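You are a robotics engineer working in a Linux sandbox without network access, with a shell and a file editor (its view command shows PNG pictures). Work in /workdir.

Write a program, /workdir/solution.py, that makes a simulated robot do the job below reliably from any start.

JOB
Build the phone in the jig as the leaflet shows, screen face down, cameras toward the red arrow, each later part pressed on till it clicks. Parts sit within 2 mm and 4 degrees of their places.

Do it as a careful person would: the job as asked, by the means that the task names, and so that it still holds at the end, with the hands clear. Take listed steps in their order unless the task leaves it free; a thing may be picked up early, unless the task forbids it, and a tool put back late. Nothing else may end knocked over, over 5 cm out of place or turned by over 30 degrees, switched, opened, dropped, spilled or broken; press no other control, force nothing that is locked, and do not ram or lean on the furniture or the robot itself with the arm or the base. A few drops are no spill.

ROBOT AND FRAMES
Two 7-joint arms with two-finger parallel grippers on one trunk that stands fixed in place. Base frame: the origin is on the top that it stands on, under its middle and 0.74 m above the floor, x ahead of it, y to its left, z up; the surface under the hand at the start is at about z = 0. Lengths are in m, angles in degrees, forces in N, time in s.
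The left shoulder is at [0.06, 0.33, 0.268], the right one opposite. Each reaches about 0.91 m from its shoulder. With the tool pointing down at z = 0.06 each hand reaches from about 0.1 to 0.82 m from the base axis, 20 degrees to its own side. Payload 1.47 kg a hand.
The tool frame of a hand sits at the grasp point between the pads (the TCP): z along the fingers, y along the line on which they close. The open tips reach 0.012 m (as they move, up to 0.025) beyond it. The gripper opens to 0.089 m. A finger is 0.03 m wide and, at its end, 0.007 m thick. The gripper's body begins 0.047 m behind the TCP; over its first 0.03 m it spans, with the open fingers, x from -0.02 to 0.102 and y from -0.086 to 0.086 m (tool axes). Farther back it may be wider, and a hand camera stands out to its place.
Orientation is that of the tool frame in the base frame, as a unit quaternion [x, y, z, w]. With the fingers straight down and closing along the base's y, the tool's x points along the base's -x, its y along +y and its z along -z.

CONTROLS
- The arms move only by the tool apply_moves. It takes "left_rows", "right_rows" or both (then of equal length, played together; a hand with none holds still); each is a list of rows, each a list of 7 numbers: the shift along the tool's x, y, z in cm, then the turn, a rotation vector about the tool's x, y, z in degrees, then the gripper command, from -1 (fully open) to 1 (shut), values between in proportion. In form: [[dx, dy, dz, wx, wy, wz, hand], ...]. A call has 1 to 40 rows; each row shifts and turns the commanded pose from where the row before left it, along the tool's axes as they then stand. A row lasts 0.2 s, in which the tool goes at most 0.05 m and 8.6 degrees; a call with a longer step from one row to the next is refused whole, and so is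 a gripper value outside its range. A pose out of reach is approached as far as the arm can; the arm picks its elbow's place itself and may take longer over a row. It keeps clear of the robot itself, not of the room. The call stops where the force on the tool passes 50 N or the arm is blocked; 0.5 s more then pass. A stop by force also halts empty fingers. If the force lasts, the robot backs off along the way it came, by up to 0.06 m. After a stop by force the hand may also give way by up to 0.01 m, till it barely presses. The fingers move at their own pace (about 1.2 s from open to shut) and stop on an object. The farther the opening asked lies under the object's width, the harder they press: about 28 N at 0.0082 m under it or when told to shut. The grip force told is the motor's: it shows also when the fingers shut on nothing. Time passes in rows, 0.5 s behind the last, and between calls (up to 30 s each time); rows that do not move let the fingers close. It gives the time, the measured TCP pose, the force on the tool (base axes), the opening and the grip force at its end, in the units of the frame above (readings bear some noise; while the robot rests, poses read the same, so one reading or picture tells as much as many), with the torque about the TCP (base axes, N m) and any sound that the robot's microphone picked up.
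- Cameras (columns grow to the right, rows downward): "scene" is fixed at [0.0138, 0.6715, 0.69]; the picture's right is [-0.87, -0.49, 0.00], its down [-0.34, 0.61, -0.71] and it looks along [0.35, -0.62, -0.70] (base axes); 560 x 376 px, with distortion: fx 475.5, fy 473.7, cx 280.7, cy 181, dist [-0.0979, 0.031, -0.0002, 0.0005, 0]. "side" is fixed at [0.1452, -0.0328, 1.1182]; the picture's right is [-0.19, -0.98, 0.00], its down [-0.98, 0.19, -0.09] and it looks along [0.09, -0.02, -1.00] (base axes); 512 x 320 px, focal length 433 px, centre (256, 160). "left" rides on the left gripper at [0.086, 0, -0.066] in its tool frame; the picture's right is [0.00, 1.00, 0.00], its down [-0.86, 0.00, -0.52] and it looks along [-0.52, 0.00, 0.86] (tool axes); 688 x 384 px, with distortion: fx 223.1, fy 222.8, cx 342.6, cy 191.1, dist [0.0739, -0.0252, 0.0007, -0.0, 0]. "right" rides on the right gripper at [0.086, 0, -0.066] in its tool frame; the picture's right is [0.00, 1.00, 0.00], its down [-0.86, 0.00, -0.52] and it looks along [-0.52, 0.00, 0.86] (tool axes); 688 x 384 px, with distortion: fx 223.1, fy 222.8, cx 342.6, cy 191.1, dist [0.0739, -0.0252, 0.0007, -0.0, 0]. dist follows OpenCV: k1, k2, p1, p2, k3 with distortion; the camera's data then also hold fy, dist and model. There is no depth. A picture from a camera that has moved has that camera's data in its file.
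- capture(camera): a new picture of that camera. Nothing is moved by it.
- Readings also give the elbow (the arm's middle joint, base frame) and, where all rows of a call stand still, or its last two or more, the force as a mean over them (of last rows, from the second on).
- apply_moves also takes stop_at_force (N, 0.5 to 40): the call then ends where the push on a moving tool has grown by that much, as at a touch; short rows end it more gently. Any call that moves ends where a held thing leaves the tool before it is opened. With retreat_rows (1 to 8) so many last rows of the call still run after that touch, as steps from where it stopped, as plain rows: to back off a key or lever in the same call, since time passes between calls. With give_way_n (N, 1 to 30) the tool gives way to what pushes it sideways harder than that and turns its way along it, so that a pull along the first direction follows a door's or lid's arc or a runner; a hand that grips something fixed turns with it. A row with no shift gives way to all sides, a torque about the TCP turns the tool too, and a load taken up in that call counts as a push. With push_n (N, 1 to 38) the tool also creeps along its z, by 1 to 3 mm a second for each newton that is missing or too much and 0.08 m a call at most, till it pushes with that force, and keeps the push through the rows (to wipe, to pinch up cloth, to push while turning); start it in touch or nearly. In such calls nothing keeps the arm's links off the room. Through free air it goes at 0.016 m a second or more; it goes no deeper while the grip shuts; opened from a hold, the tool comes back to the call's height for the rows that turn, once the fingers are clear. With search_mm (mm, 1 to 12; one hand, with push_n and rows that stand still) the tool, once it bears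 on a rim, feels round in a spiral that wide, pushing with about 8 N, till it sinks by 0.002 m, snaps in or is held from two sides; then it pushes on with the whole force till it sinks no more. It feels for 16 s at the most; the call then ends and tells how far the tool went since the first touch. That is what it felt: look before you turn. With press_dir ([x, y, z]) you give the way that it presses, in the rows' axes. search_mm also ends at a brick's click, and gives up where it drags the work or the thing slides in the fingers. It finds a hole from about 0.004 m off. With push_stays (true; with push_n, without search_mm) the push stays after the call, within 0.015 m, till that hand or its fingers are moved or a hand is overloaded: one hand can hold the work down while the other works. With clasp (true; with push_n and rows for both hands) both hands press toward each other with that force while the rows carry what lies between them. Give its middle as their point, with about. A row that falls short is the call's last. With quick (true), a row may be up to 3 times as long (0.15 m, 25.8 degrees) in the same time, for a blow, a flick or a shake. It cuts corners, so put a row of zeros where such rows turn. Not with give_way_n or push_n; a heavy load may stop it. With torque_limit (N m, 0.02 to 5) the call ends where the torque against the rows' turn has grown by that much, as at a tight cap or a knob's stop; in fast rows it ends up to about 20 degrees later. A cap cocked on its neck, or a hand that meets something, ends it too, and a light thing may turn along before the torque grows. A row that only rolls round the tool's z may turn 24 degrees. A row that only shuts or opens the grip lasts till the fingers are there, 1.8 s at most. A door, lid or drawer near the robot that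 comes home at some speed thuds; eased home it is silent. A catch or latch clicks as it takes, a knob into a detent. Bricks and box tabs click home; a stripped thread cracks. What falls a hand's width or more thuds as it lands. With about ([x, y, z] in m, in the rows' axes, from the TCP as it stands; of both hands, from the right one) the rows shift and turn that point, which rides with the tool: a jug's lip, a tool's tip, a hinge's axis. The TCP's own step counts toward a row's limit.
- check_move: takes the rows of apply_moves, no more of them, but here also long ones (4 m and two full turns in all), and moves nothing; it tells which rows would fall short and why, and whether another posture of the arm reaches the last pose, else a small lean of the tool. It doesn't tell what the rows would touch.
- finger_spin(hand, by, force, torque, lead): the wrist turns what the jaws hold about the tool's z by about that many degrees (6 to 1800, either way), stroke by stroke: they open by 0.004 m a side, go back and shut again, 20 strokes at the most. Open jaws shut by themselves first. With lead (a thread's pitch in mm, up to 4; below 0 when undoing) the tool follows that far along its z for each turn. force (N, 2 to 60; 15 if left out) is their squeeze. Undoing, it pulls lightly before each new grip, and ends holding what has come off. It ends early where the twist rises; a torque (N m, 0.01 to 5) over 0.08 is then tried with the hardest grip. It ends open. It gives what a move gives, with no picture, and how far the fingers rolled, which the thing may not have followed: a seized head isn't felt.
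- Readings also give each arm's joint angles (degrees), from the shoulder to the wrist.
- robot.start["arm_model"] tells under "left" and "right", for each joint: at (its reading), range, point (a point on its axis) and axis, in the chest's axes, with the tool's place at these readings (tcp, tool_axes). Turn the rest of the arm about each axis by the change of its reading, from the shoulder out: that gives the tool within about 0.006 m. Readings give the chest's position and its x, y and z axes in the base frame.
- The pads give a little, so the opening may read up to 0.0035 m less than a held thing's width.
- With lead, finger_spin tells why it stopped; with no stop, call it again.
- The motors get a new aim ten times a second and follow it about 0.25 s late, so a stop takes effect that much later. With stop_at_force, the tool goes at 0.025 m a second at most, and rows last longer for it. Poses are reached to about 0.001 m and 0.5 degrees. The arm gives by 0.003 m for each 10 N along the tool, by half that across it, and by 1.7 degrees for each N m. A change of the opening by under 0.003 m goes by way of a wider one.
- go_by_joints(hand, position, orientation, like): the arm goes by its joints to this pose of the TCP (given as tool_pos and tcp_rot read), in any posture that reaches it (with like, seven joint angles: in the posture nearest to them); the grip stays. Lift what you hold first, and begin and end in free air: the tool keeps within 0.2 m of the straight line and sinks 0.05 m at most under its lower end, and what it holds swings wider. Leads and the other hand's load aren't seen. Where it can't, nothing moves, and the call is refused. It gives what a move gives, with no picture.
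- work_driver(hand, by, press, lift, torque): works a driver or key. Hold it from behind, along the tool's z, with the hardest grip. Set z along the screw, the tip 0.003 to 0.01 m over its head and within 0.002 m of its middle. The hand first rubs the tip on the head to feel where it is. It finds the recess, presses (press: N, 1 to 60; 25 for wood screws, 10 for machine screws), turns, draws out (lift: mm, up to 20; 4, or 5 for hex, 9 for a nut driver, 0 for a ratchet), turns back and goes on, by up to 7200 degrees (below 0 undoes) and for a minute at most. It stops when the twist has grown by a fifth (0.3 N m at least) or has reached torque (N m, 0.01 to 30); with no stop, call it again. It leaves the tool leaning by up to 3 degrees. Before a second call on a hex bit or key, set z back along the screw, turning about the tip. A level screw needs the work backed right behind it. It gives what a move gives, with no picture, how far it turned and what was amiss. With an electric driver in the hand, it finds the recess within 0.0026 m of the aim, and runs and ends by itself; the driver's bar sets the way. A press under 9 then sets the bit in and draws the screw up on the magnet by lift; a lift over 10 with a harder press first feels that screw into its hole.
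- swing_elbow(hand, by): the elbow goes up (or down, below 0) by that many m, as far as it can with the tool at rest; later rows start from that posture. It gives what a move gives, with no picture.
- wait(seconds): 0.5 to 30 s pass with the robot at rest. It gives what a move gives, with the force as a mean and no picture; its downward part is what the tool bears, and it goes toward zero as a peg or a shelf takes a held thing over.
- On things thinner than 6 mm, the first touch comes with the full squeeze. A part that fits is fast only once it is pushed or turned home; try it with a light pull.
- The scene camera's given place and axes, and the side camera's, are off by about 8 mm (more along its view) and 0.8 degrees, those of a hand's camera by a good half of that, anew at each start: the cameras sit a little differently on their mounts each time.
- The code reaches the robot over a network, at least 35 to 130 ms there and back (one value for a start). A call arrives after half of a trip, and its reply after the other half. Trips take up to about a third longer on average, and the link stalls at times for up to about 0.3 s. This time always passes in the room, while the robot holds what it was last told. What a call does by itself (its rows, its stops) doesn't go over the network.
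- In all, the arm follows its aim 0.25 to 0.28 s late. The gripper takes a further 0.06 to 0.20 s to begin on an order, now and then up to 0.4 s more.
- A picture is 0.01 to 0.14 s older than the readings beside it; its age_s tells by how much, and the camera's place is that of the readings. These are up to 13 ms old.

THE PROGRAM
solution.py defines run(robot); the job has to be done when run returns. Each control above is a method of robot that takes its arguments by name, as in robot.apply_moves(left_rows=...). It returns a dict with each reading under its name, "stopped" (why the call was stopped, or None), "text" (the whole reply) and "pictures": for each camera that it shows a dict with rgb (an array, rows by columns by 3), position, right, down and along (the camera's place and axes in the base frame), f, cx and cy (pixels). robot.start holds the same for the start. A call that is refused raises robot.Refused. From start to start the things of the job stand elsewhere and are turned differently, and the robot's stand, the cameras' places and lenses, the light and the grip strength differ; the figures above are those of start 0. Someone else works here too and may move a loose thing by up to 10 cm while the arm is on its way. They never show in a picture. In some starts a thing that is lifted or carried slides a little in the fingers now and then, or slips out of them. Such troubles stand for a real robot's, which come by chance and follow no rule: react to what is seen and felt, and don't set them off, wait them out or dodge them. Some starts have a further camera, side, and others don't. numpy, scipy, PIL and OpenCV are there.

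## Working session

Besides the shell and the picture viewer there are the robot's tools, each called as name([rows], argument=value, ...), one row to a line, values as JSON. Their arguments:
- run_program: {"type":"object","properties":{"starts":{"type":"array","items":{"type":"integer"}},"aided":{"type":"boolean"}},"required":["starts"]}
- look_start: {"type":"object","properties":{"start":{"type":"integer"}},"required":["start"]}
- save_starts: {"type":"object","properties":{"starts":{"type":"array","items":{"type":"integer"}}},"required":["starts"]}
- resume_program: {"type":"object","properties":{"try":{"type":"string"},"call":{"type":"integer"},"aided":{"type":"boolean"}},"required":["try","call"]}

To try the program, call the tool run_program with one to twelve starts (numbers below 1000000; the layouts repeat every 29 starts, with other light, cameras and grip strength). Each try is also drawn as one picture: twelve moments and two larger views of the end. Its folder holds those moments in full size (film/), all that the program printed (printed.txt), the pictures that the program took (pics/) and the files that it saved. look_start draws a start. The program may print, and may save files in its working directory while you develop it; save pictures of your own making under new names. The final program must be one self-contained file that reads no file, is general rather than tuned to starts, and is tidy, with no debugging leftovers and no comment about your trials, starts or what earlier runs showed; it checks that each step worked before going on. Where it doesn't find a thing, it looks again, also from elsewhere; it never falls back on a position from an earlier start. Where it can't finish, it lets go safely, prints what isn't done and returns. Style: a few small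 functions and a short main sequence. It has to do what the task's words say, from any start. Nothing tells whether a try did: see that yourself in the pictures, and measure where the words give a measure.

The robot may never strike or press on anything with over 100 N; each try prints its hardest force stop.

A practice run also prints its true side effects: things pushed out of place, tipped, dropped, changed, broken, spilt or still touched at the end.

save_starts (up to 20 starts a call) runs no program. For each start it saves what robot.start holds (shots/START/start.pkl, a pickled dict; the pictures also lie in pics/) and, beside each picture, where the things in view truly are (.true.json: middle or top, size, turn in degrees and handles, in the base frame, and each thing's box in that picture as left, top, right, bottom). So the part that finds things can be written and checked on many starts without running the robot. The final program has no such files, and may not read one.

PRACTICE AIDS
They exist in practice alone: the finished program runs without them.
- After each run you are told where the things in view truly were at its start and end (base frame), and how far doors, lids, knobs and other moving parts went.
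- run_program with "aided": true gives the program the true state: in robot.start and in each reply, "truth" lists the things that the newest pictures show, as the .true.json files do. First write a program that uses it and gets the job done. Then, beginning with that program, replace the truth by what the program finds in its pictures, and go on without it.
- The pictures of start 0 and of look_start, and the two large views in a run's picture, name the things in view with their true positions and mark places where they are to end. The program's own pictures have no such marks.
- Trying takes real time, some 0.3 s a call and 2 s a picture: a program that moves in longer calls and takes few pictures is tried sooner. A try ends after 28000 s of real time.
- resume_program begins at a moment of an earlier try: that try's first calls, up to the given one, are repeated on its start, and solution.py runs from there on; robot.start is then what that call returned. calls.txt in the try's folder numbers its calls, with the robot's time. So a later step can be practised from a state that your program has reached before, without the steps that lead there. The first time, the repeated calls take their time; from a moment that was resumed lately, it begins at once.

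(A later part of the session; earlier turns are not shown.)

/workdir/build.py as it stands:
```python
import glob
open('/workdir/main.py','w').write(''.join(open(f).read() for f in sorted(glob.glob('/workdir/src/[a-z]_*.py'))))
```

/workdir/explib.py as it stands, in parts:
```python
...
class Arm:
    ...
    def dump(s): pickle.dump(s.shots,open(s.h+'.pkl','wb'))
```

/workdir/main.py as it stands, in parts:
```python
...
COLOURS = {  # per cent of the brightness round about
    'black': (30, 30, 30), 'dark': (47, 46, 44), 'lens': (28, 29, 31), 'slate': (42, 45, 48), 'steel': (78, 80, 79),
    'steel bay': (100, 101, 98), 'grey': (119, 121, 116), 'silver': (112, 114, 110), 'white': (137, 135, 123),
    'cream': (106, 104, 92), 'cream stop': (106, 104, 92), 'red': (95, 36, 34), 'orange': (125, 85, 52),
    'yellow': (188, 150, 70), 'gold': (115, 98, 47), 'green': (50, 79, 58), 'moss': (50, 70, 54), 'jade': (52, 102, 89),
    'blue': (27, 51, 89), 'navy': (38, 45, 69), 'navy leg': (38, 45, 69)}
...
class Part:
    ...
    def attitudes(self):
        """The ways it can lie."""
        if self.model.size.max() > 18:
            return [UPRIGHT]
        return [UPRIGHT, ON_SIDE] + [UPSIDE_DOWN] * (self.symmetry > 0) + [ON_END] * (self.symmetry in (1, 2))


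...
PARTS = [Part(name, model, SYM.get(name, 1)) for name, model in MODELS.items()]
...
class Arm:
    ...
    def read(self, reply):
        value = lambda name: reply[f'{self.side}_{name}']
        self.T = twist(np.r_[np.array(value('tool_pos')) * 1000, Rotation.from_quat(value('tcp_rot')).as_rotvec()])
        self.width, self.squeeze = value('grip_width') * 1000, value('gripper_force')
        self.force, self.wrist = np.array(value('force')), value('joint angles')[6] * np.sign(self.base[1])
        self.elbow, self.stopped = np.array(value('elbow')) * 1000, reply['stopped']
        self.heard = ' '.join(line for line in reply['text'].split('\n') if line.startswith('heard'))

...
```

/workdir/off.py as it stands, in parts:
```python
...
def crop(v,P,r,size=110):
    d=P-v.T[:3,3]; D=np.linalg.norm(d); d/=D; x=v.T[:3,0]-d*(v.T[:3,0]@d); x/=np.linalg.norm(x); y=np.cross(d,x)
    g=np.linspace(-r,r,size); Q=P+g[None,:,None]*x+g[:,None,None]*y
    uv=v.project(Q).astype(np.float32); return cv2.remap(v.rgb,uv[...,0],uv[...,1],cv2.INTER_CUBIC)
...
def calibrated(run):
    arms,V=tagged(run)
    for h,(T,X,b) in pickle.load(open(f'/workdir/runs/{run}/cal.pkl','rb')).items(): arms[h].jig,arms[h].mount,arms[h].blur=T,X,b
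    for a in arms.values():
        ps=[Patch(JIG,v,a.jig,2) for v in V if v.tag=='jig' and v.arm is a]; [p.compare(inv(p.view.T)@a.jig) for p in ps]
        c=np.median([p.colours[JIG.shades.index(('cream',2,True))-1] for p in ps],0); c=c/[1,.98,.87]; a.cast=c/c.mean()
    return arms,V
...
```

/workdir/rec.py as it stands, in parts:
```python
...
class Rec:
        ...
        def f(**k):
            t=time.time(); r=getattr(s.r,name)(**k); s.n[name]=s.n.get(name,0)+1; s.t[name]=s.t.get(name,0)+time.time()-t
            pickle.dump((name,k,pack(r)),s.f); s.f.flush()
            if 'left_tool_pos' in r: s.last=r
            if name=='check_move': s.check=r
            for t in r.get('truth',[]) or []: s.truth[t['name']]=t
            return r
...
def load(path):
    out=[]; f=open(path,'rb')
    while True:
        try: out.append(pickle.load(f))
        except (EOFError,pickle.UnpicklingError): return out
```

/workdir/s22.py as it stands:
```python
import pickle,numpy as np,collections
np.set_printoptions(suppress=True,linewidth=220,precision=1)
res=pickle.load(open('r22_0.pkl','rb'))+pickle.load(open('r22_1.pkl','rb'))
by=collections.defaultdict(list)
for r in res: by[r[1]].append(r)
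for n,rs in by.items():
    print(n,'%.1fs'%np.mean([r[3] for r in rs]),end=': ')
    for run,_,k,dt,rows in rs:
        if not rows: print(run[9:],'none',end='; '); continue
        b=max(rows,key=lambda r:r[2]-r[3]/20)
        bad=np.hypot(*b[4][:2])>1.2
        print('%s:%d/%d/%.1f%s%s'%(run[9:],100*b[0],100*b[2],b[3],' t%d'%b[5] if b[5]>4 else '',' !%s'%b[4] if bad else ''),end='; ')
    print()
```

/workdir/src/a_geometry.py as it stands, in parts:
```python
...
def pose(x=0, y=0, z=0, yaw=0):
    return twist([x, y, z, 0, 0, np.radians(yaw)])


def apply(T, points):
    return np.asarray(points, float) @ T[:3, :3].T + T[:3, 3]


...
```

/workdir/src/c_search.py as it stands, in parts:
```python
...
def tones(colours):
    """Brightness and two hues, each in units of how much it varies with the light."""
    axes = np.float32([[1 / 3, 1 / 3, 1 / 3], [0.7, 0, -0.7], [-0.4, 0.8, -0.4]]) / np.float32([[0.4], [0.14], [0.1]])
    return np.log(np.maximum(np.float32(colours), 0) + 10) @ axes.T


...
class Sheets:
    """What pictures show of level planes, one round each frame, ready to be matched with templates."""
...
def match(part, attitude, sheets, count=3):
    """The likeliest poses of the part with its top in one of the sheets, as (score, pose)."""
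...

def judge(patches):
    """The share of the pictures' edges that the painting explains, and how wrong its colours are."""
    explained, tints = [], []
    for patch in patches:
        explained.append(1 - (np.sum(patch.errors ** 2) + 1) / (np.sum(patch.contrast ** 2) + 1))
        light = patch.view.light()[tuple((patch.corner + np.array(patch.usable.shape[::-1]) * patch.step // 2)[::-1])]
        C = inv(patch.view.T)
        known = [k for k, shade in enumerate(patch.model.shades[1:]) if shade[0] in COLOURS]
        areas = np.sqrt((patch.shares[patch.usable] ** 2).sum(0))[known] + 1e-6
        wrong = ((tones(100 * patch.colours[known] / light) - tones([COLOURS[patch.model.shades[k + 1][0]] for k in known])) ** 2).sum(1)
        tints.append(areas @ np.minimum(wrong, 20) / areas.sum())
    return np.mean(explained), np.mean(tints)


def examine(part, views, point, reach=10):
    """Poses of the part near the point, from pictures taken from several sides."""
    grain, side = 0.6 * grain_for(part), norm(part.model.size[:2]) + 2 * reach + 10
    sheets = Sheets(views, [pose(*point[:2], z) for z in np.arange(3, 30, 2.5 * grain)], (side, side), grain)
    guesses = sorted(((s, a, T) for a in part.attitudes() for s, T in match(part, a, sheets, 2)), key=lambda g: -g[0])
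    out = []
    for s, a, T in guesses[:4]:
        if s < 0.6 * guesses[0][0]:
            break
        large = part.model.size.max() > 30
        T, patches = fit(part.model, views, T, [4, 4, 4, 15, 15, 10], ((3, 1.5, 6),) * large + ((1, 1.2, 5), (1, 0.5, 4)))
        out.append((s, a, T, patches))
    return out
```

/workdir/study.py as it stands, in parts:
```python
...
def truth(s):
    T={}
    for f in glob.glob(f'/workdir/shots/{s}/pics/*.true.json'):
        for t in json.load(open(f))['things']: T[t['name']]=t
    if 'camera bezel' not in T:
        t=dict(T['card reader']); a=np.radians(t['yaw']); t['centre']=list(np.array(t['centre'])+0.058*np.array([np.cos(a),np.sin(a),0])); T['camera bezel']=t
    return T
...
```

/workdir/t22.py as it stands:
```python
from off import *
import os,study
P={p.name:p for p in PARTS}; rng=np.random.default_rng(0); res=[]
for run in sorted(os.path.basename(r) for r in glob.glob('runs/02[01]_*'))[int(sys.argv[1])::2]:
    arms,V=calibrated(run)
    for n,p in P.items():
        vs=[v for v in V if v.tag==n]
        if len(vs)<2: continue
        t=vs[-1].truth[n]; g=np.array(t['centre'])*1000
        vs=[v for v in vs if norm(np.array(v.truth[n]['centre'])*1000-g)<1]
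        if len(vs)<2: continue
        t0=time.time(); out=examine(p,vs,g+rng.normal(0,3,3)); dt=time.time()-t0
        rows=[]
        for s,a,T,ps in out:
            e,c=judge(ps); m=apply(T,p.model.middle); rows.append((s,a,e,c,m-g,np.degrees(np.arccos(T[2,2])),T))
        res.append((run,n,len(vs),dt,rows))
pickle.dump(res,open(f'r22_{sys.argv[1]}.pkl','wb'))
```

```bash
cd /workdir; export OMP_NUM_THREADS=1 OPENBLAS_NUM_THREADS=1
sed -i 's/large = part.model.size.max() > 30/large = int(part.model.size.max() > 30)/' src/c_search.py; python build.py
(timeout 560 python t22.py 0 > o0.txt 2>&1 & timeout 560 python t22.py 1 > o1.txt 2>&1; wait); cat o0.txt o1.txt; python s22.py
```

```text
touch screen 2.3s: 0:66/87/0.8; 24:64/83/0.5; 16:52/86/1.0; 20:65/90/0.8; 28:51/89/1.1; 
phone chassis 2.6s: 0:48/85/0.3; 24:55/82/0.8; 16:48/83/0.4; 20:42/88/0.2; 28:42/83/0.2; 
selfie camera 0.7s: 0:45/90/2.2; 24:33/90/4.7; 1:47/78/6.1; 2:45/82/2.6; 26:52/94/2.2; 3:47/74/2.8; 19:38/94/3.3; 6:47/90/7.0; 14:57/94/6.3; 18:48/90/6.4; 20:37/84/7.5; 28:40/82/3.0; 7:59/89/7.0 t179; 
earpiece 1.0s: 0:76/82/5.9 t177; 24:77/89/4.7; 1:66/78/5.7 t5; 16:66/84/6.2; 2:69/84/5.2; 26:63/79/5.8; 3:39/48/0.9 t21; 19:70/90/5.5; 6:75/92/6.5 t91; 14:79/91/5.7 t4; 18:76/74/9.7 t88; 20:69/83/6.5 t6; 28:68/78/5.8; 7:62/84/1.4; 
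headphone socket 1.1s: 0:77/89/2.1; 24:60/85/2.5; 16:64/83/1.5; 20:62/87/2.0; 28:55/73/1.8; 
port board 1.0s: 0:53/85/2.4; 24:52/87/2.7; 16:54/81/2.4; 20:56/80/2.0; 28:59/82/2.7; 
vibration motor 0.5s: 0:63/86/8.3 t7; 24:44/74/3.6 t6; 1:67/75/6.7; 16:73/81/7.0 t6; 2:58/74/2.5 t4; 26:31/69/10.6 t89; 3:50/77/3.9 t6; 19:57/66/3.8 t14; 6:61/78/1.3 t8; 14:79/88/6.8; 18:71/83/6.4; 20:61/76/2.4 t5; 28:56/68/4.3 t4 ![ 0.9 -0.9  0.9]; 7:61/81/5.4 t10; 
loudspeaker 1.4s: 0:61/93/6.9; 24:68/92/0.6; 1:68/84/3.8; 16:69/92/0.6; 2:66/78/3.9 t4; 26:65/91/4.4; 3:72/94/3.9; 19:57/90/5.5; 6:40/81/0.6 t27; 14:63/90/8.9 t88; 18:58/87/3.0; 20:64/84/3.3; 28:61/81/4.4; 7:64/87/3.9; 
mainboard 1.4s: 0:50/53/1.7; 24:56/54/1.4; 16:55/48/1.4; 20:58/58/0.8; 28:50/52/1.9 ![ 1.  -0.8  0.7]; 
zoom camera 0.7s: 0:49/76/5.4 t177; 24:60/90/3.7; 1:56/80/4.1; 16:54/83/5.9; 2:53/75/5.3; 26:53/84/4.4; 3:46/70/3.7; 19:47/86/5.7; 6:53/85/4.1; 14:55/82/5.1 t4; 18:56/83/4.0; 20:53/79/4.6; 28:61/87/5.4; 7:56/81/3.6; 
wide camera 0.8s: 0:73/89/5.2; 24:76/89/4.9 t178; 1:74/82/9.8 t89; 16:61/78/2.6 t4; 2:39/72/4.0 t20; 26:76/94/5.8; 3:75/90/5.0; 19:72/95/5.2; 6:71/90/4.9; 14:82/93/4.9; 18:68/82/4.8; 20:70/80/4.6; 28:59/80/2.0; 7:74/91/4.8; 
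card reader 0.8s: 0:60/91/1.1; 24:54/89/3.4; 16:57/78/1.5; 20:54/84/1.1; 28:57/78/1.4; 
chip shield 0.9s: 0:71/93/0.9; 24:81/91/1.9; 16:71/87/1.4; 20:47/89/0.9; 28:74/85/1.0; 
pouch battery 2.1s: 0:67/83/1.1; 24:72/87/0.7; 16:67/78/1.6; 20:70/89/0.4; 28:62/83/0.5; 
speaker cover 1.0s: 0:59/89/1.2 t6; 24:65/83/1.2; 1:58/78/1.1 t8; 16:71/78/1.0; 2:64/81/0.7 t7; 26:71/93/1.8; 3:68/85/0.5 t6; 19:71/89/0.9; 6:75/93/1.2; 14:76/88/0.7 t7; 18:74/86/1.1; 20:73/83/1.1; 28:69/71/2.5; 7:73/90/0.5; 
board cover 2.0s: 0:65/83/0.9; 24:70/75/1.2; 1:71/81/1.0; 16:70/83/0.9; 2:58/77/0.5 t6; 26:71/79/1.1; 3:65/83/1.6; 19:73/83/1.1; 6:63/81/0.5 t6; 14:56/73/0.6 t6; 18:71/77/1.4; 20:64/86/0.3 t7; 28:67/86/1.0; 7:52/70/0.9 t5; 
back shell 2.5s: 0:56/78/2.5; 24:60/87/1.8; 1:55/64/0.2 t4; 16:48/69/0.6 t5; 2:38/49/0.5; 26:40/26/0.5; 3:38/68/0.2 t4; 6:64/80/1.9; 14:46/73/1.5; 28:49/57/0.7 t4; 7:44/66/0.4 t5; 
camera bezel 0.7s: 0:59/89/0.8; 24:39/80/2.9; 16:69/84/0.7; 28:63/86/1.1; 
```

```bash
cd /workdir; export OMP_NUM_THREADS=1 OPENBLAS_NUM_THREADS=1
python - <<'EOF'
s=open('/workdir/src/c_search.py').read()
a=s.index('def judge'); b=s.index('def examine')
s=s[:a]+'''def judge(T, patches):
    """The share of the pictures' edges that the painting explains, and how wrong its colours are."""
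    explained, tints = [], []
    for patch in patches:
        explained.append(1 - (np.sum(patch.errors ** 2) + 1) / (np.sum(patch.contrast ** 2) + 1))
        light = patch.view.light()[tuple((patch.corner + np.array(patch.usable.shape[::-1]) * patch.step // 2)[::-1])]
        areas, wrong = [1e-6], [np.ones(3)*9]
        for (name, axis, outward), colour, share in zip(patch.model.shades[1:], patch.colours, patch.shares[patch.usable].T):
            if name in COLOURS and T[2, axis] * (2 * outward - 1) > 0.6:
                areas.append(norm(share))
                wrong.append(tones(100 * colour / light) - tones(COLOURS[name]))
        tints.append(np.average(np.minimum(np.square(wrong).sum(1), 20), weights=areas))
    return np.mean(explained), np.mean(tints)


'''+s[b:]
open('/workdir/src/c_search.py','w').write(s)
EOF
python build.py
cat > t23.py <<'EOF'
from off import *
import os,study
P={p.name:p for p in PARTS}; rng=np.random.default_rng(0); res=[]
SM=['selfie camera','earpiece','headphone socket','vibration motor','loudspeaker','zoom camera','wide camera']
for run in sorted(os.path.basename(r) for r in glob.glob('runs/02[01]_*'))[int(sys.argv[1])::2]:
    arms,V=calibrated(run)
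    for n in P:
        vs=[v for v in V if v.tag==n]
        if len(vs)<3: continue
        Tr=vs[-1].truth; g=np.array(Tr[n]['centre'])*1000
        vs=[v for v in vs if norm(np.array(v.truth[n]['centre'])*1000-g)<1]
        if len(vs)<3: continue
        sh=Sheets(vs[:1],[pose(*g[:2],11)],(120,120),1)
        for m in SM:
            p=P[m]; c=sorted([x for a in p.attitudes() for x in match(p,a,sh)],key=lambda x:-x[0]); pts=[]
            for s,T in c:
                x=apply(T,p.model.middle)
                if s>.33 and all(norm((x-y)[:2])>12 for y in pts): pts.append(x)
            pts=pts[:1]
            if m==n: pts=[g]
            for x in pts:
                rows=[]
                for s,a,T,ps in examine(p,vs,x):
                    e,c=judge(T,ps); mm=apply(T,p.model.middle); near=min(Tr,key=lambda k:norm(np.array(Tr[k]['centre'][:2])*1000-mm[:2])); d=norm(np.array(Tr[near]['centre'][:2])*1000-mm[:2])
                    rows.append((s,a,e,c,near,d,np.degrees(np.arccos(T[2,2])),mm,crop(vs[0],mm,14,56)))
                if rows: res.append((run,m,n,rows))
pickle.dump(res,open(f'r23_{sys.argv[1]}.pkl','wb'))
EOF
cat > s23.py <<'EOF'
import pickle,numpy as np,collections,cv2
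res=pickle.load(open('r23_0.pkl','rb'))+pickle.load(open('r23_1.pkl','rb'))
by=collections.defaultdict(list); f=lambda r:r[2]+r[0]/2-r[3]/20
for run,m,n,rows in res: by[m].append((run,n,max(rows,key=f)))
ims=[]
for m,rs in by.items():
    good=sorted([(r,b) for r,n,b in rs if n==m],key=lambda x:f(x[1]))[:6]; bad=sorted([(r,b) for r,n,b in rs if not(b[4]==m and b[5]<5)],key=lambda x:-f(x[1]))[:10]
    S=lambda r,b:'%s:%d(%d/%d/%.1f)t%d'%(r[9:],100*f(b),100*b[0],100*b[2],b[3],b[6])
    print(m,'GOOD',' '.join(S(*x) for x in good)); print('    BAD',' '.join(S(r,b)+(b[4][:5] if b[5]<8 else '?') for r,b in bad))
    row=[b[8] for r,b in good]+[np.zeros((56,56,3),np.uint8)]*(7-len(good))+[b[8] for r,b in bad]; row+=[np.zeros((56,56,3),np.uint8)]*(17-len(row)); ims.append(np.hstack(row))
cv2.imwrite('v/a.png',cv2.resize(np.vstack(ims)[...,::-1],None,fx=1.4,fy=1.4))
EOF
(timeout 570 python t23.py 0 > o0.txt 2>&1 & timeout 570 python t23.py 1 > o1.txt 2>&1; wait); cat o0.txt o1.txt; python s23.py
```

```text
selfie camera GOOD 24:89(34/89/3.5)t2 1:92(46/78/1.8)t1 28:97(41/82/1.2)t0 20:97(38/84/1.3)t0 19:100(36/94/2.4)t1 2:100(44/82/0.8)t1
    BAD 0:59(29/64/4.0)t173vibra 18:59(28/58/2.7)t169vibra 14:58(29/57/2.8)t171vibra 28:47(26/52/3.7)t53headp 1:39(25/41/3.1)t172vibra 0:39(34/42/4.1)t74headp 16:38(30/42/3.8)t71headp 24:36(17/80/10.5)t5? 20:34(33/40/4.6)t81headp
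earpiece GOOD 3:78(43/59/0.6)t84 28:105(67/78/1.3)t0 26:106(65/79/1.2)t1 1:106(69/77/1.2)t5 18:108(76/74/0.9)t88 20:111(67/83/1.0)t6
    BAD 19:116(73/82/0.5)t159louds 7:116(71/82/0.4)t169louds 1:114(80/75/0.2)t91wide  18:113(69/80/0.3)t168louds 3:112(75/80/0.9)t173louds 26:112(72/78/0.5)t172louds 16:111(72/77/0.6)t166louds 18:109(62/81/0.8)t172louds 28:107(65/78/0.7)t177louds 7:105(64/76/0.6)t174louds
headphone socket GOOD 28:101(56/75/0.5)t3 24:113(59/84/0.3)t2 16:113(63/83/0.3)t1 20:117(64/87/0.4)t2 0:125(73/89/0.1)t2
    BAD 19:115(62/84/0.0)t166? 19:115(65/82/0.0)t170? 3:111(57/83/0.1)t169? 16:106(54/79/0.1)t168? 24:105(55/78/0.1)t174? 14:103(51/79/0.3)t168? 18:102(46/79/0.1)t95? 28:99(42/78/0.1)t86? 18:99(60/73/0.9)t169louds 7:98(56/76/1.3)t174louds
loudspeaker GOOD 6:99(40/81/0.5)t27 2:109(66/79/0.5)t4 28:111(63/82/0.6)t0 18:113(59/87/0.8)t0 1:114(67/82/0.5)t1 0:115(61/93/1.9)t2
    BAD 16:94(32/82/0.8)t89? 0:92(44/73/0.5)t85? 7:91(32/77/0.5)t87? 28:89(30/77/0.7)t88? 1:83(34/70/0.8)t89? 20:72(36/55/0.2)t92? 26:70(34/61/1.6)t87? 24:70(27/64/1.6)t93? 0:70(32/70/3.2)t91? 19:69(27/78/4.5)t1chip 
zoom camera GOOD 3:85(47/69/1.6)t2 2:98(54/75/0.8)t1 0:101(50/77/0.2)t177 19:103(47/86/1.4)t0 20:104(56/79/0.5)t2 7:104(55/81/1.0)t3
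    BAD 26:71(26/67/2.0)t87? 18:68(28/65/2.1)t92earpi 16:67(25/62/1.7)t93? 3:66(23/63/1.7)t92? 28:66(23/73/3.7)t93? 20:65(30/67/3.4)t90? 24:65(21/77/4.5)t84? 0:65(23/64/2.2)t106? 16:65(27/64/2.6)t82? 14:64(17/63/1.7)t174?
wide camera GOOD 2:88(39/72/0.7)t20 28:106(58/79/0.6)t2 1:106(75/81/2.5)t89 16:107(61/79/0.5)t3 20:111(66/80/0.3)t0 18:114(67/84/0.6)t2
    BAD 6:113(68/88/2.0)t94earpi 19:109(62/79/0.1)t177chip  20:99(54/73/0.1)t179chip  3:96(56/69/0.1)t176chip  18:95(65/70/1.6)t88earpi 24:94(50/69/0.1)t176chip  28:94(58/65/0.1)t178chip  26:93(54/66/0.1)t177chip  7:91(48/71/0.8)t84? 7:88(19/79/0.2)t175?
vibration motor GOOD 26:75(31/69/1.9)t89 24:81(44/74/3.1)t5 28:87(56/67/1.7)t3 19:91(57/67/0.9)t16 3:93(50/78/2.1)t5 2:101(57/75/0.5)t4
    BAD 18:78(47/57/0.5)t6card  28:77(31/64/0.6)t92card  18:73(44/54/0.7)t10card  7:70(44/52/0.8)t6card  28:66(29/54/0.4)t103card  20:66(30/52/0.4)t103card  16:65(46/46/0.8)t5card  0:63(48/46/1.5)t9card  19:52(34/46/2.2)t7selfi 24:46(34/39/2.1)t8selfi
```

View /workdir/v/a.png

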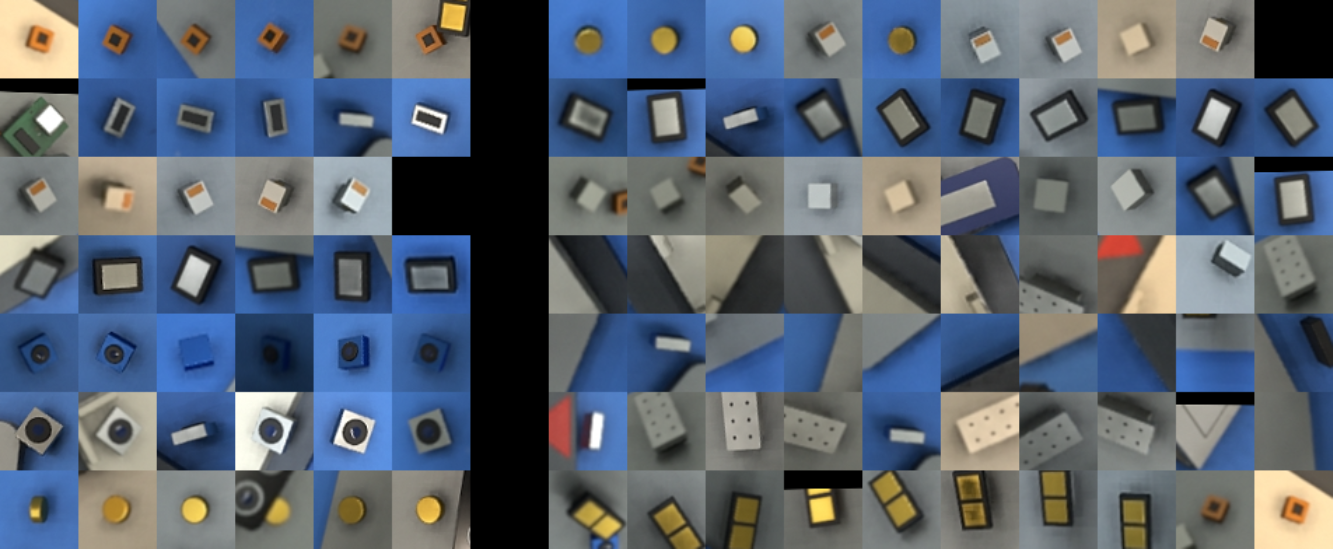

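```bash
cd /workdir; ls -t | head -70 | tr '\n' ' '; echo; ls runs | tr '\n' ' '; echo; cat xl.py | head -120; cat t15.py
```

```text
r23_0.pkl r23_1.pkl o0.txt o1.txt s23.py t23.py main.py r22_0.pkl r22_1.pkl src s22.py t22.py t21.py off.py t20.py t19.py t18.py t15.py t17.py dims.py t16.py t14.py runs __pycache__ rec.py solution.py t13.py t12.py build.py t11.py xl.py t10.py t9.py t8.py sheet.py t7.py v t6.py t5.py t4.py cal15.pkl cal12.pkl cal13.pkl study.py jigs.pkl t3.py t2.py j0.pkl t1.py dimfit.py vis.py mdl_dev.py devlib.py explib.py dev_list2.py dev_list.py shots pics start0 
003_start7 004_start0 005_start0 006_start0 007_start12 007_start13 007_start15 008_start13 009_start13 010_start13 011_start13 012_start13 013_start13 014_start13 015_start13 016_start13 017_start13 018_start13 019_start19 019_start2 020_start0 020_start19 020_start24 020_start6 021_start1 021_start14 021_start16 021_start18 021_start2 021_start20 021_start26 021_start28 021_start3 021_start7 
import numpy as np, time, os, sys, pickle, re
from vis import *
np.set_printoptions(suppress=True,linewidth=200,precision=2)
NOM=np.eye(4); NOM[:3,:3]=Rot.from_rotvec(np.radians([-24.42,-24.40,87.55])).as_matrix(); NOM[:3,3]=86.4,0,-66.3
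FLIP=twist([0,0,0,0,np.pi,0])
def tip(w): return 25.5-55+np.sqrt(55**2-(w/2-9)**2)
def tool(x,y,z,yaw,pitch=0): return pose(x,y,z,yaw)@twist([0,0,0,0,np.radians(180-pitch),0])
def up(T,dz): return pose(0,0,dz)@T
class Arm:
    def __init__(s,robot,h,bias=(0,0,0)):
        s.robot,s.h=robot,h; s.bias=np.array(bias,float); s.read(robot.start); s.aim=s.T.copy(); s.shots=[]; s.g=1-s.w/44.4 if s.f<5 else 1.; s.g=float(np.clip(s.g,-1,1))
    def read(s,r):
        s.T=np.eye(4); s.T[:3,:3]=Rot.from_quat(r[s.h+'_tcp_rot']).as_matrix(); s.T[:3,3]=np.array(r[s.h+'_tool_pos'])*1000+s.bias
        s.r=r; s.w=r[s.h+'_grip_width']*1000; s.f=r[s.h+'_gripper_force']; s.F=np.array(r[s.h+'_force'])
    def rows(s,B,step=45,turn=8):
        A=s.aim; w=Rot.from_matrix(A[:3,:3].T@B[:3,:3]).as_rotvec(); d=B[:3,3]-A[:3,3]
        n=int(max(1,np.ceil(np.linalg.norm(d)/step),np.ceil(np.degrees(np.linalg.norm(w))/turn))); out=[]
        for i in range(1,n+1):
            v=untwist(inv(s.aim)@pose(*d*i/n)@A@twist(np.r_[0,0,0,w*i/n]))
            r=np.r_[np.round(v[:3]/10,2),np.round(np.degrees(v[3:]),1)]
            s.aim=s.aim@twist(np.r_[r[:3]*10,np.radians(r[3:])]); out.append([float(v) for v in r]+[s.g])
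        return out
    def call(s,rows,tag='',quiet=False,**k):
        while len(rows)>40:
            s.robot.apply_moves(**{s.h+'_rows':rows[:40]}); rows=rows[40:]
        r=s.robot.apply_moves(**{s.h+'_rows':rows},**k); s.read(r)
        e=s.T[:3,3]-s.aim[:3,3]
        if not quiet: print(tag,'at',s.T[:3,3],'e',e,'F',s.F,'M',r[s.h+'_torque'],'w %.1f f %.0f'%(s.w,s.f),'STOP' if r['stopped'] else '',[l[:170] for l in r['text'].split('\n') if not re.match('(left|right)(_| joints allow)|chest|time',l) and 'as much as was asked' not in l] or '')
        if r['stopped'] or 'push_n' in k: s.aim[2,3]=s.T[2,3]-(k.get('push_n',0)*0.36)
        if r['stopped'] and 'as much as was asked' not in r['stopped']: s.aim=s.T.copy()
        return r
    def go(s,*Ts,step=45,tail=0,**k):
        return s.call(sum([s.rows(T,step) for T in Ts],[])+[[0,0,0,0,0,0,s.g]]*tail,**k)
    def reach(s,T,tag='',tol=(.4,.4,.3),**k):
        s.go(T,tail=1,quiet=True,**k)
        for i in range(8):
            d=T[:3,3]-s.T[:3,3]
            if (abs(d)<tol).all(): break
            s.go(pose(*(0.6*d))@s.aim,tail=1,quiet=True)
        if tag: print(tag,'reach',i,s.T[:3,3]-T[:3,3],'aim',s.aim[:3,3]-T[:3,3],np.degrees(untwist(inv(T)@s.T)[3:]))
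    def grip(s,w,**k):
        s.g=float(np.clip(1-w/44.4,-1,1)); return s.call([[0,0,0,0,0,0,s.g]]*2,**k)
    def shot(s,tag=''):
        c=s.robot.capture(camera=s.h)['pictures'][s.h]; c.update(Tread=s.T.copy(),tag=tag,hand=s.h,width=s.w); s.shots.append(c)
        pickle.dump(s.shots,open(s.h+'.pkl','wb')); return c
def pick(A,P,w,ztip,yaw=0,sq=5,dx=0,tag='',clear=8):
    G=P@pose(0,0,0,yaw)@tool(dx,0,ztip+tip(w),0); A.g=float(1-(w+clear)/44.4)
    A.go(up(A.aim,max(0,80-A.aim[2,3])),up(G,80-G[2,3]),up(G,15),quiet=True); A.go(G,step=8,tail=1,quiet=True); A.grip(w-sq,tag=tag+' shut'); G=A.T.copy(); A.go(up(A.aim,10),step=8,quiet=True); A.go(up(A.aim,25),quiet=True); A.shot(tag+' held'); return inv(P)@G
def place(A,P,G,w,forces=(),tag='',opening=4):
    T=P@G; A.go(up(T,80-T[2,3]),up(T,6),tail=2,quiet=True); A.shot(tag+' over')
    A.go(up(T,-2),step=2,stop_at_force=2.5,tag=tag+' touch'); print('   off',A.T[:3,3]-T[:3,3])
    for f in forces: A.call([[0,0,0,0,0,0,A.g]]*5,push_n=f,tag='push%d'%f)
    if forces: A.go(up(A.aim,A.T[2,3]-A.aim[2,3]),quiet=True)
    A.grip(w+opening,tag='open'); A.go(up(T,25),step=15,quiet=True); A.shot(tag+' let go')
def press(A,P,forces,yaw=0,w=0,tag=''):
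    T=P@tool(0,0,tip(w),yaw); A.grip(w,quiet=True); A.go(up(T,25),up(T,5),quiet=True)
    A.go(up(T,-3),step=2,stop_at_force=2.5,tag=tag+' touch'); print('   off',A.T[:3,3]-T[:3,3])
    for f in forces:
        r=A.call([[0,0,0,0,0,0,A.g]]*5,push_n=f,tag='push%d'%f)
        if 'heard' in r['text']: break
    A.go(up(T,25),step=15,quiet=True); A.grip(70,quiet=True); A.shot(tag+' pressed')
def tell(A,names):
    r=A.robot.capture(camera=A.h)
    for t in r.get('truth',[]):
        if any(n in t['name'] for n in names): print('      T',t['name'],np.array(t['centre'])*1000,t['yaw'],t['tilt'],t['foot_top_z'])
def corner(P,w,z,yaw,pitch):
    s=np.sign(pitch); return P@tool(0,0,z,yaw,pitch)@pose(-15*s,0,-tip(w)+0.3)

def where(A,name):
    for t in A.robot.capture(camera=A.h).get('truth',[]):
        if name in t['name']: return pose(t['centre'][0]*1000,t['centre'][1]*1000,t['foot_top_z'][0]*1000,t['yaw'])
def heard(r): return ' '.join(l[7:] for l in r['text'].split('\n') if l.startswith('heard'))
def scan(A,P,G,offs,force=3):
    for o in offs:
        T=P@pose(*o[:2],0,o[2])@G; A.go(up(T,8),quiet=True); A.reach(up(T,3),tol=(.3,.3,1))
        a=(inv(P)@A.T@inv(G))[:3,3]
        r=A.go(up(A.aim,-6),step=1,stop_at_force=1.5,quiet=True); h=heard(r); b=(inv(P)@A.T@inv(G))[:3,3]
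        r=A.call([[0,0,0,0,0,0,A.g]]*4,push_n=force,press_dir=[float(v) for v in -A.T[2,:3]],quiet=True); c=(inv(P)@A.T@inv(G))[:3,3]
        print(o,a,b,h,c,heard(r),A.F,A.w)
        A.aim=A.T.copy()
        if h or heard(r): return True
        A.go(up(A.aim,6),quiet=True)
from off import *
import os
J=pickle.load(open('jigs.pkl','rb'))
for run in sorted(os.path.basename(r) for r in glob.glob('runs/02[01]_*')):
    arms,V=tagged(run); _,x,y,_=J[int(run.split('start')[1])]; out={}
    for h,a in arms.items():
        S=[v for v in V if v.tag=='jig' and v.arm is a]; t=time.time()
        T,ps=fit(JIG,S,pose(x,y,0,-90),[15,15,.2,.05,.05,5],((6,1.5,6),(3,1.2,4),(2,1,3)),[5,5,8,.6,.6,.6])
        res=[]
        for b in (.4,.6,.8,1,1.2,1.5):
            a.blur=b; ps=[Patch(JIG,v,T) for v in S]; [p.compare(inv(p.view.T)@T) for p in ps]; res.append((np.mean([np.log(p.variance) for p in ps]),b))
        a.blur=min(res)[1]
        T,ps=fit(JIG,S,T,[15,15,.2,.05,.05,5],((1,.5,4),),[5,5,8,.6,.6,.6])
        u=untwist(inv(CAMERA)@a.mount); out[h]=(T,a.mount,a.blur)
        e=np.array([fit(JIG,[v],T,[1,1,1e-3,1e-3,1e-3,1e-3],((1,.5,3),))[0][:2,3]-T[:2,3] for v in S])
        print(run,h[0],len(S),T[:3,3],'%.2f'%yaw_of(T),np.degrees(T[:2,2]),u[:3],'b',a.blur,'e %.2f'%np.abs(e).max(),'%.1fs'%(time.time()-t))
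    pickle.dump(out,open(f'runs/{run}/cal.pkl','wb'))
```

```bash
cd /workdir; for r in runs/00[4-9]* runs/01[0-7]*; do echo "== $r $(ls $r | tr '\n' ' ' | cut -c1-100)"; done | head -40
```

```text
== runs/004_start0 calls.txt film film.png pics printed.txt solution.py 
== runs/005_start0 calls.txt film film.png left.pkl pics printed.txt solution.py 
== runs/006_start0 calls.txt film film.png pics printed.txt solution.py 
== runs/007_start12 calls.txt film film.png left.pkl pics printed.txt solution.py 
== runs/007_start13 calls.txt film film.png pics printed.txt right.pkl solution.py 
== runs/007_start15 calls.txt film film.png pics printed.txt right.pkl solution.py 
== runs/008_start13 calls.txt film film.png pics printed.txt right.pkl solution.py 
== runs/009_start13 calls.txt film film.png pics printed.txt right.pkl solution.py 
== runs/010_start13 calls.txt film film.png pics printed.txt right.pkl solution.py 
== runs/011_start13 calls.txt film film.png pics printed.txt right.pkl solution.py 
== runs/012_start13 calls.txt film film.png pics printed.txt solution.py 
== runs/013_start13 calls.txt film film.png pics printed.txt right.pkl solution.py 
== runs/014_start13 calls.txt film film.png left.pkl pics printed.txt solution.py 
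== runs/015_start13 calls.txt film film.png pics printed.txt solution.py 
== runs/016_start13 calls.txt film film.png left.pkl pics printed.txt solution.py 
== runs/017_start13 calls.txt film film.png pics printed.txt right.pkl solution.py 
```

```bash
cd /workdir; cat runs/013_start13/solution.py; cut -c1-260 runs/013_start13/printed.txt | head -50; echo; cat runs/017_start13/solution.py | tail -30; cut -c1-260 runs/017_start13/printed.txt | tail -25
```

```text
import sys; sys.path.insert(0,'/workdir')
from xl import *
def run(robot):
    A=Arm(robot,'right'); O=Arm(robot,'left'); O.go(tool(360,560,400,20),quiet=True)
    A.go(tool(430,-60,150,-90),quiet=True); A.grip(10,quiet=True)
    for pitch in (0,3,10,20,0,-3,-10,-20,-30,-45,-60,-70,0):
        s=np.sign(pitch); T=tool(430,-40,0,-90,pitch)@pose(-15*s,0,-tip(10))
        A.go(up(T,15),up(T,4),quiet=True); A.go(up(T,-5),step=1,stop_at_force=1.5,quiet=True); z0=A.T[2,3]
        A.call([[0,0,0,0,0,0,A.g]]*4,push_n=3,quiet=True)
        print(pitch,'z %.2f %.2f'%(z0,A.T[2,3]),'true pitch %.2f'%np.degrees(np.arcsin(-A.T[2,0])),A.F,A.r['right_torque'],A.r['right_joint angles'])
        A.go(up(T,15),quiet=True)
    for w in (0,20,35,48,58):
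        A.grip(w,quiet=True); T=tool(430,-40,tip(w),-90); A.go(up(T,3),quiet=True); A.go(up(T,-5),step=1,stop_at_force=1.5,quiet=True); A.call([[0,0,0,0,0,0,A.g]]*4,push_n=3,quiet=True)
        print(w,A.w,A.T[2,3],round(tip(A.w),2),A.F); A.go(up(T,15),quiet=True)
    A.grip(30,quiet=True); A.go(tool(430,-40,100,-90),quiet=True); A.shot(); A.grip(88,quiet=True); A.shot()
0 z 25.00 25.10 true pitch -0.08 [-0.7 -0.2  5.1] [-0.04, 0.01, -0.01] [31.8, 20.5, 6.1, 128.3, -4.0, 31.4, -49.1]
3 z 25.90 25.80 true pitch 2.68 [-1.9 -1.9  4.3] [0.01, 0.0, -0.01] [32.3, 19.9, 5.0, 128.6, -6.9, 33.5, -47.3]
10 z 27.50 27.50 true pitch 9.99 [-1.3  0.4  3.1] [0.04, 0.07, -0.01] [36.5, 22.3, 3.3, 123.3, -13.5, 41.6, -39.7]
20 z 28.70 28.60 true pitch 19.71 [ 0. -1.  5.] [-0.01, 0.03, 0.01] [41.3, 27.0, 2.2, 115.2, -19.3, 53.1, -33.0]
0 z 25.20 25.20 true pitch 0.24 [ 0.3 -0.2  2.8] [0.06, 0.05, -0.01] [30.4, 20.6, 7.5, 128.1, -5.2, 31.8, -48.2]
-3 z 25.80 25.70 true pitch -2.75 [-1.5 -0.5  4.4] [-0.08, 0.07, 0.01] [29.2, 20.9, 9.3, 128.4, -2.5, 29.1, -50.0]
-10 z 27.40 27.30 true pitch -9.82 [-0.4  0.   3. ] [-0.08, -0.01, -0.02] [22.3, 19.5, 14.8, 132.5, 8.0, 23.2, -61.5]
-20 z 28.80 28.80 true pitch -20.03 [-0.3 -0.9  2.2] [-0.04, 0.03, -0.05] [8.9, 19.4, 26.8, 136.6, 28.7, 16.7, -83.2]
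-30 z 29.20 29.20 true pitch -29.90 [-1.   0.5  3.7] [-0.02, 0.02, 0.0] [-6.4, 22.2, 40.4, 137.7, 51.0, 14.8, -108.4]
-45 z 28.30 28.30 true pitch -44.90 [ 0.1 -2.5  2.9] [-0.03, -0.03, -0.04] [-23.7, 29.8, 51.3, 137.1, 73.3, 19.7, -139.3]
-60 z 25.80 25.70 true pitch -59.73 [-0.3 -1.5  3.7] [0.01, 0.01, 0.0] [-32.9, 38.7, 51.2, 136.2, 79.4, 30.2, -156.5]
-70 z 28.10 28.50 true pitch -69.31 [ 1.7 -2.7  4.2] [-0.46, -0.03, 0.06] [-37.0, 44.6, 49.5, 135.1, 78.5, 37.9, -162.4]
0 z 25.20 25.20 true pitch 0.16 [-1.3 -1.4  4.6] [0.04, 0.05, 0.06] [30.3, 20.9, 8.1, 127.8, -5.7, 31.7, -47.4]
0 0.0 24.2 24.76 [-1.8  0.1  2.7]
20 19.900000000000002 25.1 25.49 [-1.5 -0.7  2.8]
35 35.1 24.6 24.83 [-1.7 -1.7  3.2]
48 48.5 23.0 23.34 [-0.5 -0.9  3.9]
58 58.3 21.3 21.68 [-0.9 -1.3  1.9]

import sys; sys.path.insert(0,'/workdir')
from xl import *
def run(robot):
    J,X=pickle.load(open('/workdir/cal13.pkl','rb')); B=pose(-.14,.32); J=B@J
    A=Arm(robot,'right',(0,0,0)); A.grip(14,quiet=True)
    P=B@pose(215.5,-20.8,0,-88.5)
    G=corner(P,7.5,1.6,90,-30); A.go(up(G,60),up(G,15),quiet=True); A.reach(G,step=4,tag='g'); A.grip(2.5,tag='shut'); G=inv(P)@A.T; print(apply(G,[-15,0,25])); G=pose(-apply(G,[-15,0,25])[0])@G
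    A.go(up(A.aim,40),quiet=True); A.shot('held'); A.go(up(J@pose(-52.8,0,17.8)@G,30),quiet=True)
    scan(A,J@pose(-52.8,0,17.8),G,[(d,0,0) for d in (2.4,2,1.6,1.3,1,.7,.4,0)])
    A.shot('in'); A.grip(11,tag='open'); A.go(up(A.aim,20),tag='up'); A.grip(60,quiet=True); A.shot('done')
g reach 7 [ 0.26  0.69 -0.61] aim [ 0.71  0.1  -0.1 ] [-0.14  0.13 -0.08]
shut at [215.1 -19.8  30.1] e [-0.45  0.6  -0.51] F [ 0.7 -0.6  0. ] M [0.02, 0.0, 0.01] w 8.1 f 24  
[-0.77  0.18  0.95]
(2.4, 0, 0) [ 2.62 -0.05  3.1 ] [1.52 0.55 1.5 ]  [1.82 0.75 1.1 ]  [-0.1 -0.5  5.1] 8.1
(2, 0, 0) [ 2.1  -0.25  2.4 ] [1.96 0.05 1.5 ]  [ 1.66 -0.15  1.2 ]  [-0.3  0.5  3.4] 8.1
(1.6, 0, 0) [ 1.65 -0.15  3.  ] [0.91 0.15 1.5 ]  [0.98 0.18 1.  ]  [0.3 0.9 4.5] 8.1
(1.3, 0, 0) [1.38 0.01 2.4 ] [ 0.96 -0.29  1.4 ]  [ 1.38 -0.58  1.  ]  [0.8 2.1 2.6] 8.1
(1, 0, 0) [0.86 0.22 2.5 ] [0.86 0.42 1.4 ]  [0.59 0.42 1.  ]  [-0.5  1.1  4. ] 8.1
(0.7, 0, 0) [ 0.83 -0.28  2.3 ] [ 0.39 -0.18  1.1 ]  [-0.13  0.32  0.6 ] snap [-0.9  1.7  2.1] 8.1
open at [313.3  82.   47.2] e [ 0.3 -0.6 -1.3] F [0.1 1.4 1. ] M [0.06, 0.02, 0.0] w 11.7 f 1  
up at [312.6  81.3  66.4] e [-0.43 -1.27 -2.08] F [-0.5  0.4 -0.4] M [0.02, 0.01, -0.01] w 11.2 f 0  
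```

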